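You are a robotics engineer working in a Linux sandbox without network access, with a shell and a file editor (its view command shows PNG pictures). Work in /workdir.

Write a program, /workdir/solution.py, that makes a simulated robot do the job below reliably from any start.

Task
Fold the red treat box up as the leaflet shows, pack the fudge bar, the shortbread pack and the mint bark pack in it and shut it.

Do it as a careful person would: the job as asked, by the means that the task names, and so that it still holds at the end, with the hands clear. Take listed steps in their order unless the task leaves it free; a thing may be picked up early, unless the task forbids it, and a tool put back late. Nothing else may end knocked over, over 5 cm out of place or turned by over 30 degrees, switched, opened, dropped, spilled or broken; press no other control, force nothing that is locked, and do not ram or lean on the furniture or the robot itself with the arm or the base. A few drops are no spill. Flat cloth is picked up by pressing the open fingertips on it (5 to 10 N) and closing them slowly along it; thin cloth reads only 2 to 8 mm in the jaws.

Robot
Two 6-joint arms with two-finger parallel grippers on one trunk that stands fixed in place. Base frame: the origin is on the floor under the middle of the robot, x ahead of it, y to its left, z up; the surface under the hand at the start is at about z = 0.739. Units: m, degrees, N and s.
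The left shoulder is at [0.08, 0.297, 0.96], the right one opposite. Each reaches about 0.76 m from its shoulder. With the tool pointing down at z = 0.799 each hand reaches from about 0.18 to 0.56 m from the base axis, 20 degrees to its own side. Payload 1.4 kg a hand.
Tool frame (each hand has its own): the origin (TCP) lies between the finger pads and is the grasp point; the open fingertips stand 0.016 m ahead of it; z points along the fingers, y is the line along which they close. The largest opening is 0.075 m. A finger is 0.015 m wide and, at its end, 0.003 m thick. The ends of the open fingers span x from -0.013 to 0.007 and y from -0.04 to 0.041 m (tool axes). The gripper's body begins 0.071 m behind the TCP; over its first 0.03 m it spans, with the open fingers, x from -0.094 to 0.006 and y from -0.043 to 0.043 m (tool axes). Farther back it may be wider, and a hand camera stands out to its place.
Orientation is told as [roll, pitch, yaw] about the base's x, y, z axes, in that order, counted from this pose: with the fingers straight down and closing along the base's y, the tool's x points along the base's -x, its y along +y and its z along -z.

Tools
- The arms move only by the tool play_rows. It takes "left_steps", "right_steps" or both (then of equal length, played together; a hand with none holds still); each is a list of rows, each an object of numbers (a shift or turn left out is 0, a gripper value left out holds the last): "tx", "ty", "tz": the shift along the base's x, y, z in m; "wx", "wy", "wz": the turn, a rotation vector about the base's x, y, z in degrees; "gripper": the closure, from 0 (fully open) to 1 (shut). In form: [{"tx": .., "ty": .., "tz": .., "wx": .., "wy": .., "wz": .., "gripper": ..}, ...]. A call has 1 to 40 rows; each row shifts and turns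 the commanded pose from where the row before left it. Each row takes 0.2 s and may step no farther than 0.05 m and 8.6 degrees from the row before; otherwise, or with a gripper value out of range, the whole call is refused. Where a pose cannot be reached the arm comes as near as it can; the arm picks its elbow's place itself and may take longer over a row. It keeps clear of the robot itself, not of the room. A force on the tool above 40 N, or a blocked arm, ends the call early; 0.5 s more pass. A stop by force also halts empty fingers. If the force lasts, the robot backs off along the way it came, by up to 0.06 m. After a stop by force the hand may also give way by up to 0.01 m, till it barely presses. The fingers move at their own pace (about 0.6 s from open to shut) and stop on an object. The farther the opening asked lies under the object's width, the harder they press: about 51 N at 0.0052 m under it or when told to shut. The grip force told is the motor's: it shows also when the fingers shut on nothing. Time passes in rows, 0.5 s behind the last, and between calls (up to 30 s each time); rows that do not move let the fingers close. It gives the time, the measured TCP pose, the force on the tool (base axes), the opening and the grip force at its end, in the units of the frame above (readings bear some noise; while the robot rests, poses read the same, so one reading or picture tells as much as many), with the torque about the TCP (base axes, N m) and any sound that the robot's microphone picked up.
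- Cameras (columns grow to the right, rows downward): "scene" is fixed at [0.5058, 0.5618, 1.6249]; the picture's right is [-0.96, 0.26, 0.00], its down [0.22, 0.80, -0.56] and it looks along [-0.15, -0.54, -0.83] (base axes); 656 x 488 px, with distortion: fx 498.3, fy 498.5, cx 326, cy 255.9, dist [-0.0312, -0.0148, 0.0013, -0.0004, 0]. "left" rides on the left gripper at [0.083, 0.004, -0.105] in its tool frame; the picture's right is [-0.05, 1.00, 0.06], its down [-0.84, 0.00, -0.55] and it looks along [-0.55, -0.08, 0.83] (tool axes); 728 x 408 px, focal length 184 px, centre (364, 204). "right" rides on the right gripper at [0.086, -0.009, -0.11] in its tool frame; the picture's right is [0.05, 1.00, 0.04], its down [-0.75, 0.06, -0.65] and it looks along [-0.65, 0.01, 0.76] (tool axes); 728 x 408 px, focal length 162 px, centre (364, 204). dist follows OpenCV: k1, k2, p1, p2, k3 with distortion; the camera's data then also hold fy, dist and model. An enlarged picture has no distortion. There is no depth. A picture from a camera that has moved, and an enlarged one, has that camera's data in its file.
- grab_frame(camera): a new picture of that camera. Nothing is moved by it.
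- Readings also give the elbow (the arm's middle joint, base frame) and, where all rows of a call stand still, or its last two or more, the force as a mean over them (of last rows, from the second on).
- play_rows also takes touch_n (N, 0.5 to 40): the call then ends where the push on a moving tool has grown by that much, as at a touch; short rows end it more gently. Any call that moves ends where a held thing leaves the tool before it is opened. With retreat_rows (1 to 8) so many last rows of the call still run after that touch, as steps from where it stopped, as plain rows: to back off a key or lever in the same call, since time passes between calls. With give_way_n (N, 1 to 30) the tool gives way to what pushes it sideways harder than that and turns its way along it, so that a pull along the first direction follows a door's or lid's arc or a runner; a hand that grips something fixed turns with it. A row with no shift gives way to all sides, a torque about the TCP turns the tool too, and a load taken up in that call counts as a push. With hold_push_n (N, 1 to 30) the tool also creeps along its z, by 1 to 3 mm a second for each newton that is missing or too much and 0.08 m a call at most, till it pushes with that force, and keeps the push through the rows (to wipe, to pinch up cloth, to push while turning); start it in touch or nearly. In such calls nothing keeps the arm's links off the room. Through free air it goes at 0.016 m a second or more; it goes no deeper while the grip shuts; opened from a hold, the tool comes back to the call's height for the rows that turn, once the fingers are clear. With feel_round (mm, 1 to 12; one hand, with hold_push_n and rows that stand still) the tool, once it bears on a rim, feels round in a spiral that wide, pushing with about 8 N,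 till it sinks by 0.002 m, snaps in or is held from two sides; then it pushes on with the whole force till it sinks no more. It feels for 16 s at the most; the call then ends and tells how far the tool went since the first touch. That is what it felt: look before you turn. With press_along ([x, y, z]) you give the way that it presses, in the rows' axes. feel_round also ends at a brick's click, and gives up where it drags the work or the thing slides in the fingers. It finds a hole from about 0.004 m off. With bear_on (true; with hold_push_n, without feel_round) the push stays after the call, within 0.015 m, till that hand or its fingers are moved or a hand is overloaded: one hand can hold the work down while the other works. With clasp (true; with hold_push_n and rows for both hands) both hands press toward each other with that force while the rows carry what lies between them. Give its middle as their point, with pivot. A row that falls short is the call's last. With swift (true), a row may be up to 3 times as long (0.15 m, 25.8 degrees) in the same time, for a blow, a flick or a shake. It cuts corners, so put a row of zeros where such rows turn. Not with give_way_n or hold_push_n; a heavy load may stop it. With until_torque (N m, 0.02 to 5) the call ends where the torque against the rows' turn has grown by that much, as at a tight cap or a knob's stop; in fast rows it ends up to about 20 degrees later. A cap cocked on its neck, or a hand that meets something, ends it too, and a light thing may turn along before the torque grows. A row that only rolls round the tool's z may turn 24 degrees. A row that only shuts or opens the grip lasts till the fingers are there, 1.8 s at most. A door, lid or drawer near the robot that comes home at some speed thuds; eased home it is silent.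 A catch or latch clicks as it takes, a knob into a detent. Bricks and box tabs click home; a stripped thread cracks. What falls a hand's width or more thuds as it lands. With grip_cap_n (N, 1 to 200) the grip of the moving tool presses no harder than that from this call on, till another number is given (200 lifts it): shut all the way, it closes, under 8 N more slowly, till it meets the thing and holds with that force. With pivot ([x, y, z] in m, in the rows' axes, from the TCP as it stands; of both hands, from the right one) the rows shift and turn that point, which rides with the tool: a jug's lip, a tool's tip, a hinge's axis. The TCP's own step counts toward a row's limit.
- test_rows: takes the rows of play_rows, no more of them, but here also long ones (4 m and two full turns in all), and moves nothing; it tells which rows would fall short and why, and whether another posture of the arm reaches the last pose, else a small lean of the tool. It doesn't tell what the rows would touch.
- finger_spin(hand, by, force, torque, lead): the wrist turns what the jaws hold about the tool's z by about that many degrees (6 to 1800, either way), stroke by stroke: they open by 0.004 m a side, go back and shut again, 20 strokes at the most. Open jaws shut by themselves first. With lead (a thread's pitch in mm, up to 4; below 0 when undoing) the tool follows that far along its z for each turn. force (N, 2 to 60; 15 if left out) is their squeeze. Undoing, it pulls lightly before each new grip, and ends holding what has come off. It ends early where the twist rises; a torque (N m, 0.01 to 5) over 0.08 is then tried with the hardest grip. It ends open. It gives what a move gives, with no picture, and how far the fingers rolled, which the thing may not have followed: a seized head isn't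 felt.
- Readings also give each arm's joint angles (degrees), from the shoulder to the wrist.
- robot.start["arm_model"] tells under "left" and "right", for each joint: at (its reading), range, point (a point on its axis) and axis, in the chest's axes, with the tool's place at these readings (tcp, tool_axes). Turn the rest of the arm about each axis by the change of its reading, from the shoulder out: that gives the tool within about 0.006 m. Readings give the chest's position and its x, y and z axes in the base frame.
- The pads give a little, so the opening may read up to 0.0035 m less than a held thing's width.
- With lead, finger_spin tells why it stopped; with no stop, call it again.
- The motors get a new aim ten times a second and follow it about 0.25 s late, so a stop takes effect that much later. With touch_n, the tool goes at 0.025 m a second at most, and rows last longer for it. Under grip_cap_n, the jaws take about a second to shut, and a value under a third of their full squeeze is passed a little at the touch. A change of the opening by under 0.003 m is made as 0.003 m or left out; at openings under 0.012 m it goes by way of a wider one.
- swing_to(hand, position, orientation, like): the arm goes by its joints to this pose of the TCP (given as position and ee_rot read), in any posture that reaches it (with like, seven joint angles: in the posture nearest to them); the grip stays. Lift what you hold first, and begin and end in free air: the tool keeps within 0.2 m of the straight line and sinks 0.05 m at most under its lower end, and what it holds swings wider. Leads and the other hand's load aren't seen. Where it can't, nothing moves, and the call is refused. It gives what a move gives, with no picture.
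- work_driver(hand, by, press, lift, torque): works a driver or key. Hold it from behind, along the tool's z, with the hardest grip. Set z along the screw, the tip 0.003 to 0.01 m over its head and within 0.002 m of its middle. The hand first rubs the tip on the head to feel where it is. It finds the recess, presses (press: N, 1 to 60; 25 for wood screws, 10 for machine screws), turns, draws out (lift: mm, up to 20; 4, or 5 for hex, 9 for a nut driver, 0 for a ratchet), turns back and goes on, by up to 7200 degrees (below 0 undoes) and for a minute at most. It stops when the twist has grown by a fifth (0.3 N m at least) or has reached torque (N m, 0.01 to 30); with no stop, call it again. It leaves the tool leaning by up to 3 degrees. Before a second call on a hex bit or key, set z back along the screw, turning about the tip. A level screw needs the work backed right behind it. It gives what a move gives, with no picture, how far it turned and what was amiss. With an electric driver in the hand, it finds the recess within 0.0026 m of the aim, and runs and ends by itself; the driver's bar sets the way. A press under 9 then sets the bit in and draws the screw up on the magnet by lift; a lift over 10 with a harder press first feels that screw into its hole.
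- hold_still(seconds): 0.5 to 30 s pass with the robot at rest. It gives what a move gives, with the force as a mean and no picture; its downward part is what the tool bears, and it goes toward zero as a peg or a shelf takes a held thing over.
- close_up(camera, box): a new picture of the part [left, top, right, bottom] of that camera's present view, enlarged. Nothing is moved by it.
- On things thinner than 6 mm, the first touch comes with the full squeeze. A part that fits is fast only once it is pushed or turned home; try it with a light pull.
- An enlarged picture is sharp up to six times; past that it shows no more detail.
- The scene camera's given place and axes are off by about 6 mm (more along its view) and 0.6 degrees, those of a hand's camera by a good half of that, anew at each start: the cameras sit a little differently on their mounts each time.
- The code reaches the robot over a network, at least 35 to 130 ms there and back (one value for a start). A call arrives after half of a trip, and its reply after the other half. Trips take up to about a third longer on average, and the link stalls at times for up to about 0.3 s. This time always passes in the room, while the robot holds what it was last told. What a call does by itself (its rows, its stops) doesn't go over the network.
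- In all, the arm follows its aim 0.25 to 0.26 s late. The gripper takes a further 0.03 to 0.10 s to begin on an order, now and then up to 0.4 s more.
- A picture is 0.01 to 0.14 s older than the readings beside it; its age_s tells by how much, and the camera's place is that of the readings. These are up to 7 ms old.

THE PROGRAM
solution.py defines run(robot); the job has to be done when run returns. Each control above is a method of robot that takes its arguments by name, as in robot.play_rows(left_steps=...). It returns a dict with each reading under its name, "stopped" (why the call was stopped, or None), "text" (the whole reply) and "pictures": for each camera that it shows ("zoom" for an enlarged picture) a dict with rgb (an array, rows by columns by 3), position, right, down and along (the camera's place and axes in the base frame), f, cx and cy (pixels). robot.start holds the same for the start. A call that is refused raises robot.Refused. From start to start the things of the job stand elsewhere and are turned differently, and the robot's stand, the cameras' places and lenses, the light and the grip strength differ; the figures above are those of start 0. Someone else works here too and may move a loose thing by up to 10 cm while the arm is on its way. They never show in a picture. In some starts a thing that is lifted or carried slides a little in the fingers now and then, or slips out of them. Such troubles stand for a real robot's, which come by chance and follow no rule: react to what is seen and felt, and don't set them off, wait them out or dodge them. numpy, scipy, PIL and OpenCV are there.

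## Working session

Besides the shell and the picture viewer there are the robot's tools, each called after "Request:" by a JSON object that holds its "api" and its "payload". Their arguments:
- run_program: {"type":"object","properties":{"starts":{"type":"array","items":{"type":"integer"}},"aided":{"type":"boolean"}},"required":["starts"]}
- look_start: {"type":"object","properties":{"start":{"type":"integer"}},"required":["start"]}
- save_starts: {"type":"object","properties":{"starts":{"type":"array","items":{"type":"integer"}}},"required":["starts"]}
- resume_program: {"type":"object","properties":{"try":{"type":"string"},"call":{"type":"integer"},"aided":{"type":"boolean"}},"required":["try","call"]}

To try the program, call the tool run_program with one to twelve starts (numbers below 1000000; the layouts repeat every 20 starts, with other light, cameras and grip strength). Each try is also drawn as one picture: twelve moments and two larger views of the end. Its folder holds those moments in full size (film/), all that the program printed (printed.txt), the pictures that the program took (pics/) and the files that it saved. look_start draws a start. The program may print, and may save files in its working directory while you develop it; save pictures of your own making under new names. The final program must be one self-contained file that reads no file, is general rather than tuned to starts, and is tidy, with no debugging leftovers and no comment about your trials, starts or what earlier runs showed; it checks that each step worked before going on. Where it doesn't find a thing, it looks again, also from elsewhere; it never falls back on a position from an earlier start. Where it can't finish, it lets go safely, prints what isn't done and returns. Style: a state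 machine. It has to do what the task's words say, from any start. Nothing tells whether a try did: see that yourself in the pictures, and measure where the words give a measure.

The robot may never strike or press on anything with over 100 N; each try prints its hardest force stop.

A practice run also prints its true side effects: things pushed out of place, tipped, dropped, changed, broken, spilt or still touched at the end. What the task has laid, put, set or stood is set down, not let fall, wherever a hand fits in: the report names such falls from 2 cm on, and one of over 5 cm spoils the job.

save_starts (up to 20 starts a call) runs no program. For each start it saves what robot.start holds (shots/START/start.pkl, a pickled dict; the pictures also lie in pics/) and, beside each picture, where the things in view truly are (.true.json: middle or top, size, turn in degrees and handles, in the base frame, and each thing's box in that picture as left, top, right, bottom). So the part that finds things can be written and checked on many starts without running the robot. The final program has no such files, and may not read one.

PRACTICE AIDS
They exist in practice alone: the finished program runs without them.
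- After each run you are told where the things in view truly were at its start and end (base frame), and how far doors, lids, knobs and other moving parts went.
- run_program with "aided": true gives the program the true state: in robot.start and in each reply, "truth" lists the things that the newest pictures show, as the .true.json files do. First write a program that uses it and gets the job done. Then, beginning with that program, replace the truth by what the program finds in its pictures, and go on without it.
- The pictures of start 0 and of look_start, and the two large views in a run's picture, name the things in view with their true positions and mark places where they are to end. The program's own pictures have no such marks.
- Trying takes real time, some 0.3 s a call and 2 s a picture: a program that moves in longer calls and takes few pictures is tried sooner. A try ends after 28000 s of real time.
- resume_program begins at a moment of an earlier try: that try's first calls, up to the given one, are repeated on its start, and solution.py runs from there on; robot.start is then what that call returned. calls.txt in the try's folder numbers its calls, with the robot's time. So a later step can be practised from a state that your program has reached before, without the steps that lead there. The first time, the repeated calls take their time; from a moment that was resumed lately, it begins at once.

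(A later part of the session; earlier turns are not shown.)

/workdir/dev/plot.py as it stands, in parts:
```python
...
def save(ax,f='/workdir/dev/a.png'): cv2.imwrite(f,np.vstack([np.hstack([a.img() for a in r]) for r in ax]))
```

View /workdir/dev/check100.png

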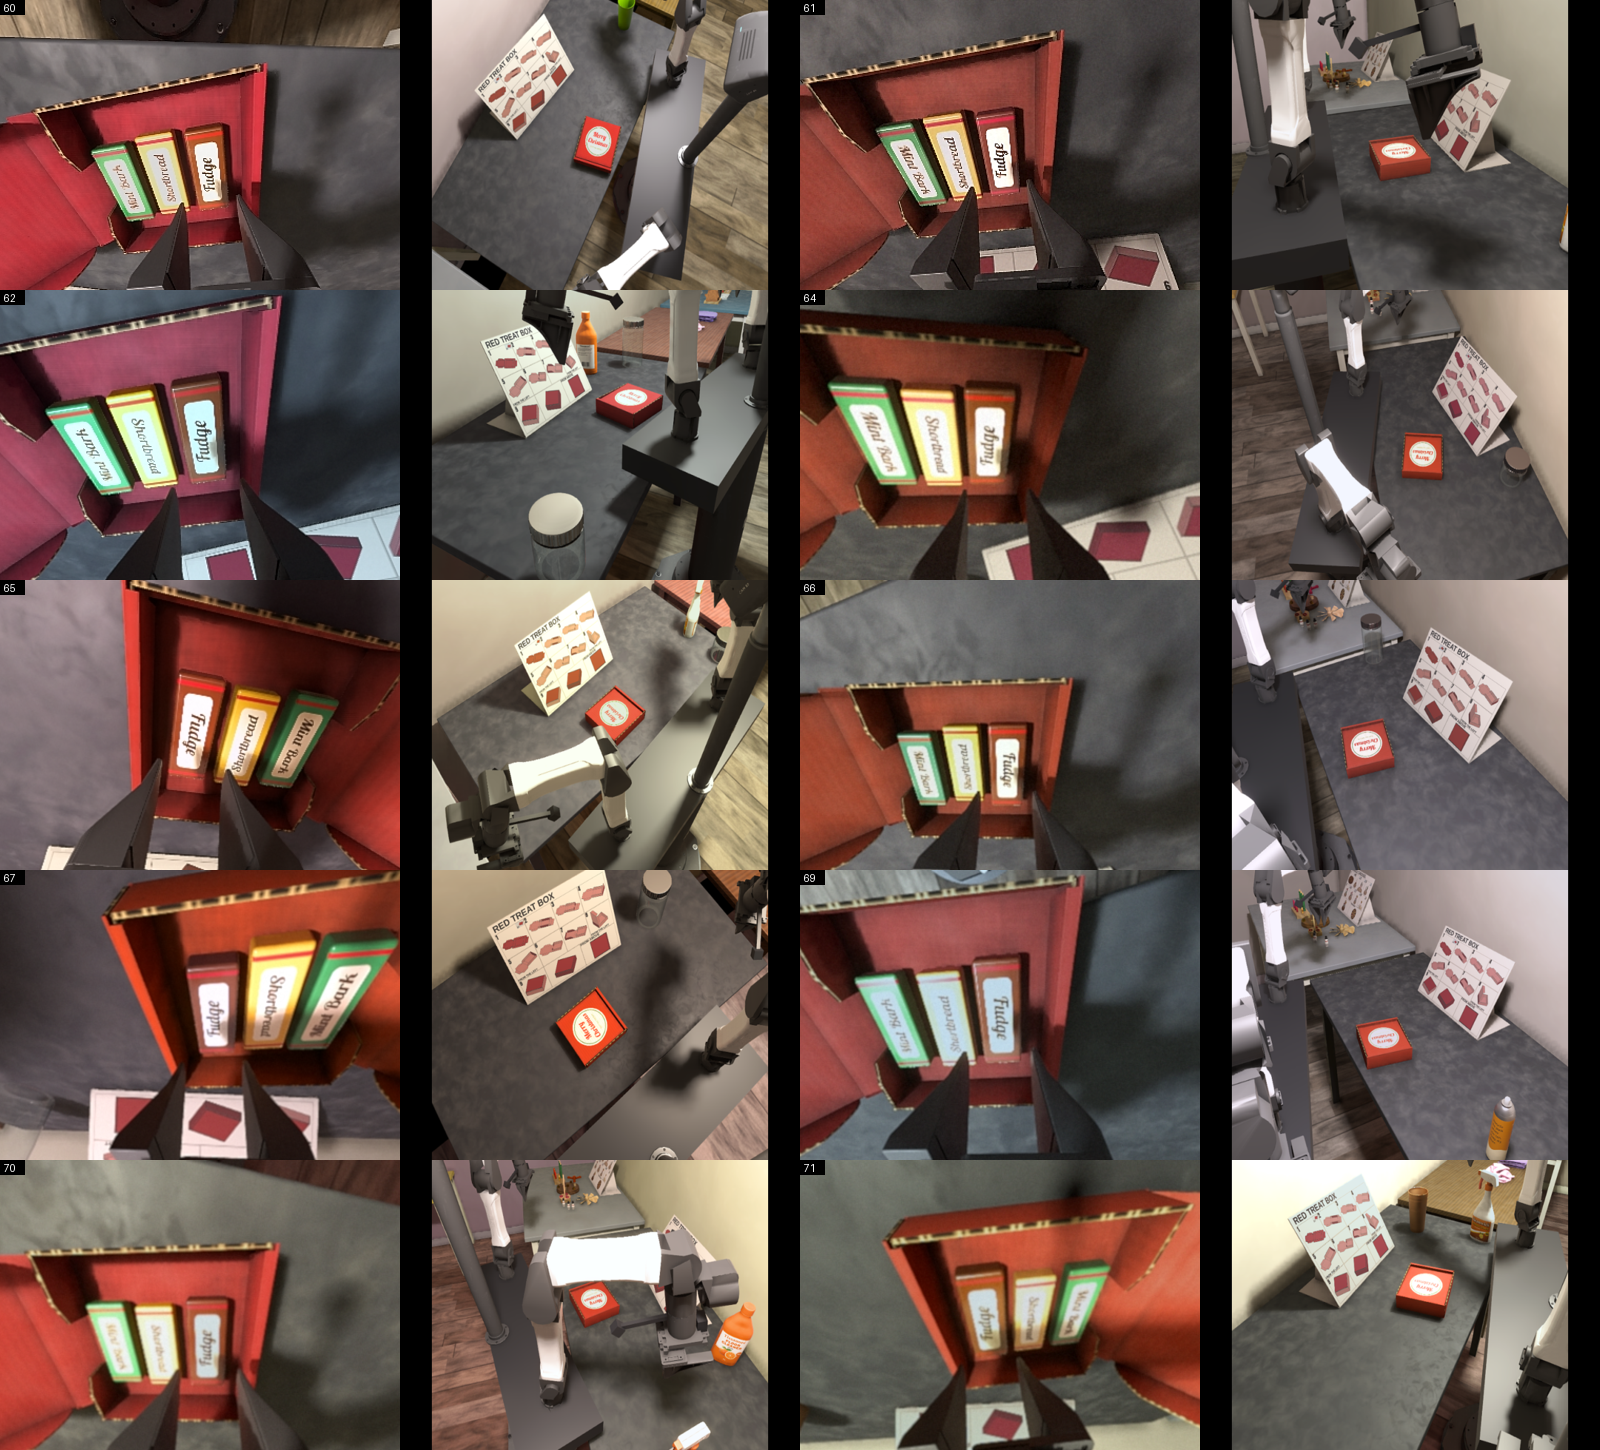

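```bash
cd /workdir; grep -n "PACK_HUES" src/*.py; sed -n '/^PACK_HUES/,/^class /p' src/f_eye.py src/g_room.py src/b_box.py | head -90
```

```text
src/g_room.py:5:PACK_HUES = {'mint bark pack': (135, 50), 'shortbread pack': (50, 19), 'fudge bar': (4, 26)}
src/g_room.py:156:        off = np.abs((hue - PACK_HUES[name][0] + 180) % 360 - 180) / PACK_HUES[name][1]
src/h_bench.py:83:        for name in PACK_HUES:
src/j_job.py:107:            Lift(bench), Stand(bench), *(Pack(bench, name) for name in PACK_HUES), Shut(bench), Nudge(bench)]
PACK_HUES = {'mint bark pack': (135, 50), 'shortbread pack': (50, 19), 'fudge bar': (4, 26)}


class Room:
```

```bash
cd /workdir && ls runs/100_start67/pics | grep png | tail -42 | tr '\n' ' '; echo; sed -n 690,740p runs/100_start67/calls.txt | tr '\n' ';'; echo; grep -v -E "^[0-9]+ [0-9.]+ s [a-z_]+$" runs/100_start66/calls.txt runs/100_start61/calls.txt runs/100_start67/calls.txt | cut -c1-250
```

```text
658_zoom.png 659_left.png 671_zoom.png 672_left.png 677_zoom.png 678_right.png 682_zoom.png 683_left.png 690_zoom.png 691_left.png 697_zoom.png 698_right.png 706_zoom.png 707_right.png 714_zoom.png 715_right.png 720_zoom.png 721_left.png 726_zoom.png 727_left.png 730_zoom.png 731_left.png 745_zoom.png 746_left.png 749_zoom.png 750_left.png 758_zoom.png 759_left.png 766_zoom.png 767_left.png 770_zoom.png 771_left.png 780_zoom.png 781_left.png 788_zoom.png 789_left.png 794_zoom.png 795_right.png 807_zoom.png 808_right.png 835_zoom.png 836_left.png 
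690 1233.3 s grab_frame;691 1235.3 s play_rows;692 1236.1 s swing_to;693 1236.2 s close_up;694 1236.3 s grab_frame;695 1238.3 s play_rows;696 1239.3 s play_rows;697 1240.4 s play_rows;698 1245.0 s play_rows;699 1247.2 s play_rows;700 1252.0 s play_rows;701 1252.8 s swing_to;702 1252.9 s close_up;703 1253.0 s grab_frame;704 1255.3 s play_rows;705 1256.3 s play_rows;706 1257.3 s play_rows;707 1258.7 s play_rows;708 1260.2 s play_rows;709 1262.2 s play_rows;710 1262.3 s close_up;711 1262.4 s grab_frame;712 1267.8 s play_rows;713 1268.6 s swing_to;714 1268.7 s close_up;715 1268.8 s grab_frame;716 1270.8 s play_rows;717 1271.8 s play_rows;718 1272.9 s play_rows;719 1277.7 s play_rows;720 1280.1 s play_rows;721 1286.0 s play_rows;722 1286.8 s swing_to;723 1286.9 s close_up;724 1287.0 s grab_frame;725 1289.1 s play_rows;726 1290.1 s play_rows;727 1291.1 s play_rows;728 1292.6 s play_rows;729 1293.8 s play_rows;730 1295.8 s play_rows;731 1295.9 s close_up;732 1296.0 s grab_frame;733 1302.2 s play_rows;734 1303.0 s swing_to;735 1306.8 s play_rows;736 1307.6 s swing_to;737 1307.7 s close_up;738 1307.8 s grab_frame;739 1310.2 s play_rows;740 1311.2 s play_rows;
```

```bash
cd /workdir && sed -n 135,168p src/g_room.py; python3 - <<'EOF'
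from PIL import Image, ImageDraw
names=['706_zoom','707_right','714_zoom','715_right','720_zoom','721_left','726_zoom','727_left','730_zoom','731_left','745_zoom','746_left','749_zoom','750_left','770_zoom','771_left']
W,H=380,240
im=Image.new('RGB',(4*W,4*H))
for i,n in enumerate(names):
    x,y=(i%4)*W,(i//4)*H
    im.paste(Image.open(f'runs/100_start67/pics/{n}.png').resize((W,H)),(x,y))
    d=ImageDraw.Draw(im); d.rectangle((x,y,x+64,y+14),fill='black'); d.text((x+4,y+2),n,fill='white')
im.save('dev/check67.png')
EOF
```

```text
        along, aside = np.moveaxis(np.abs(grid @ turn(UP, angle)), -1, 0)[:2]
        label, core, top, near, far = (np.clip((np.minimum(a - along, b - aside)) * MM / cell + 0.5, 0, 1)
                                       for a, b in ((33, 11), (37, 13), (50, 20), (54, 24), (66, 36)))
        label, rim, round_about = (area / area.sum() for area in (label, top - core, far - near))
        layers = rim - 0.6 * label - 0.4 * round_about, 0.5 * (label - round_about)
        templates.append(np.dstack(layers).astype(np.float32))
    return turns, templates


def find_pack(name, sights, middle, reach, cell=0.003):
    """The pose of a pack that stands on a level near the middle, and how well it matches (up to about 1)."""
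    turns, templates = pack_templates(cell)
    cells, border = int(reach / cell), len(templates[0]) // 2
    grid = plane_grid(middle + 2 * PACK_HALF * UP, cells + border, cell)
    features, weights = np.zeros(grid.shape[:2] + (2,)), np.full(grid.shape[:2], 0.01)
    for sight in sights:
        pixels, way = sight.project(grid), sight.pose[:3, 3] - grid
        detail = np.minimum(sight.focal[0] * MM * way[..., 2] / (way * way).sum(axis=-1), 0.7)
        weight = sight.shows(pixels) * (detail * unit(way)[..., 2]) ** 2
        colours = sample(sight.rgb, pixels) / sight.table.astype(np.float32) + np.float32(0.04)
        hue, saturation, _ = cv2.split(cv2.cvtColor(colours, cv2.COLOR_RGB2HSV))
        off = np.abs((hue - PACK_HUES[name][0] + 180) % 360 - 180) / PACK_HUES[name][1]
        wrapper = np.clip(4 - 3.2 * off, 0, 1) * np.clip(saturation / 0.3 - 0.4, 0, 1)
        features += weight[..., None] * np.dstack([wrapper, np.log(np.clip(colours.min(axis=-1), 0.7, 2.0))])
        weights += weight
    features = (features / weights[..., None]).astype(np.float32)
    colour, label = (np.array([cv2.matchTemplate(features[..., n], template[..., n], cv2.TM_CCORR)
                               for template in templates])
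                     for n in (0, 1))
    scores = colour + np.minimum(label, colour)
    n, row, column = np.unravel_index(scores.argmax(), scores.shape)
    before, peak, after = scores[[n - 1, n, (n + 1) % len(turns)], row, column]
    angle = turns[n] + 2.5 * (after - before) / max(2 * peak - before - after, 1e-6)
    return pose(turn(UP, angle), grid[row + border, column + border] - PACK_HALF * UP), float(peak)
```

View /workdir/dev/check67.png

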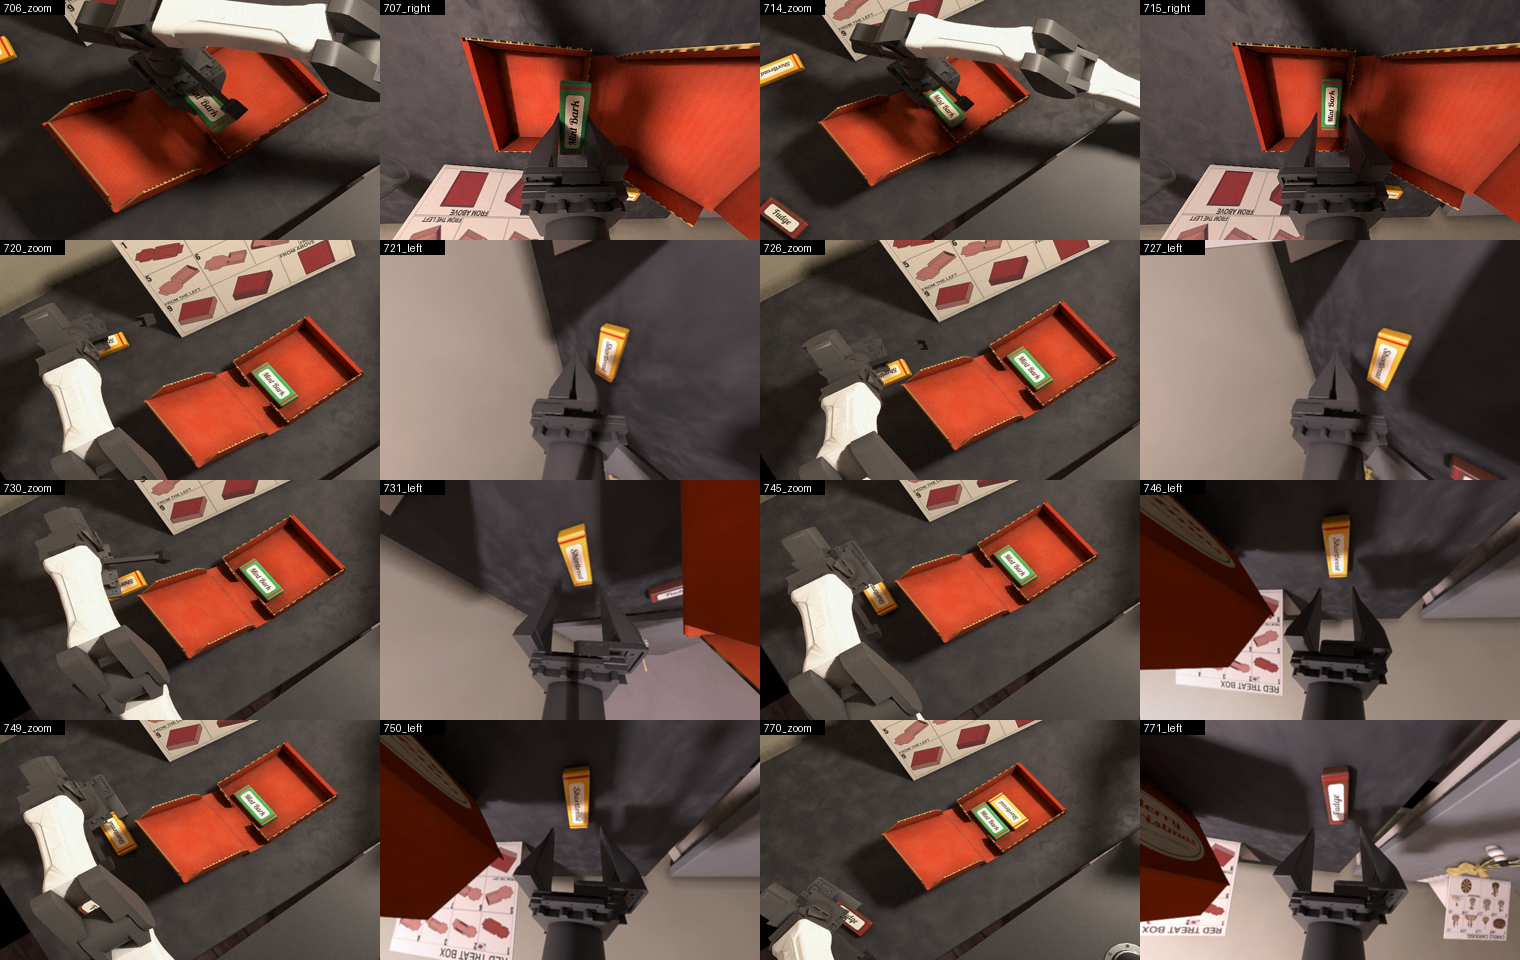

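```bash
cd /workdir && sed -i "s/^PACK_HUES = .*/PACK_HUES = {'fudge bar': (4, 26), 'shortbread pack': (50, 19), 'mint bark pack': (135, 50)}/" src/g_room.py && python3 dev/final.py && diff solution.py dev/sol_100_final.py; cp solution.py dev/sol_101_final.py
```

```text
unused ['_', 'score']
undefined {'crease', 'u'}
128795 2646 long 0
1182c1182
< PACK_HUES = {'fudge bar': (4, 26), 'shortbread pack': (50, 19), 'mint bark pack': (135, 50)}
---
> PACK_HUES = {'mint bark pack': (135, 50), 'shortbread pack': (50, 19), 'fudge bar': (4, 26)}
```

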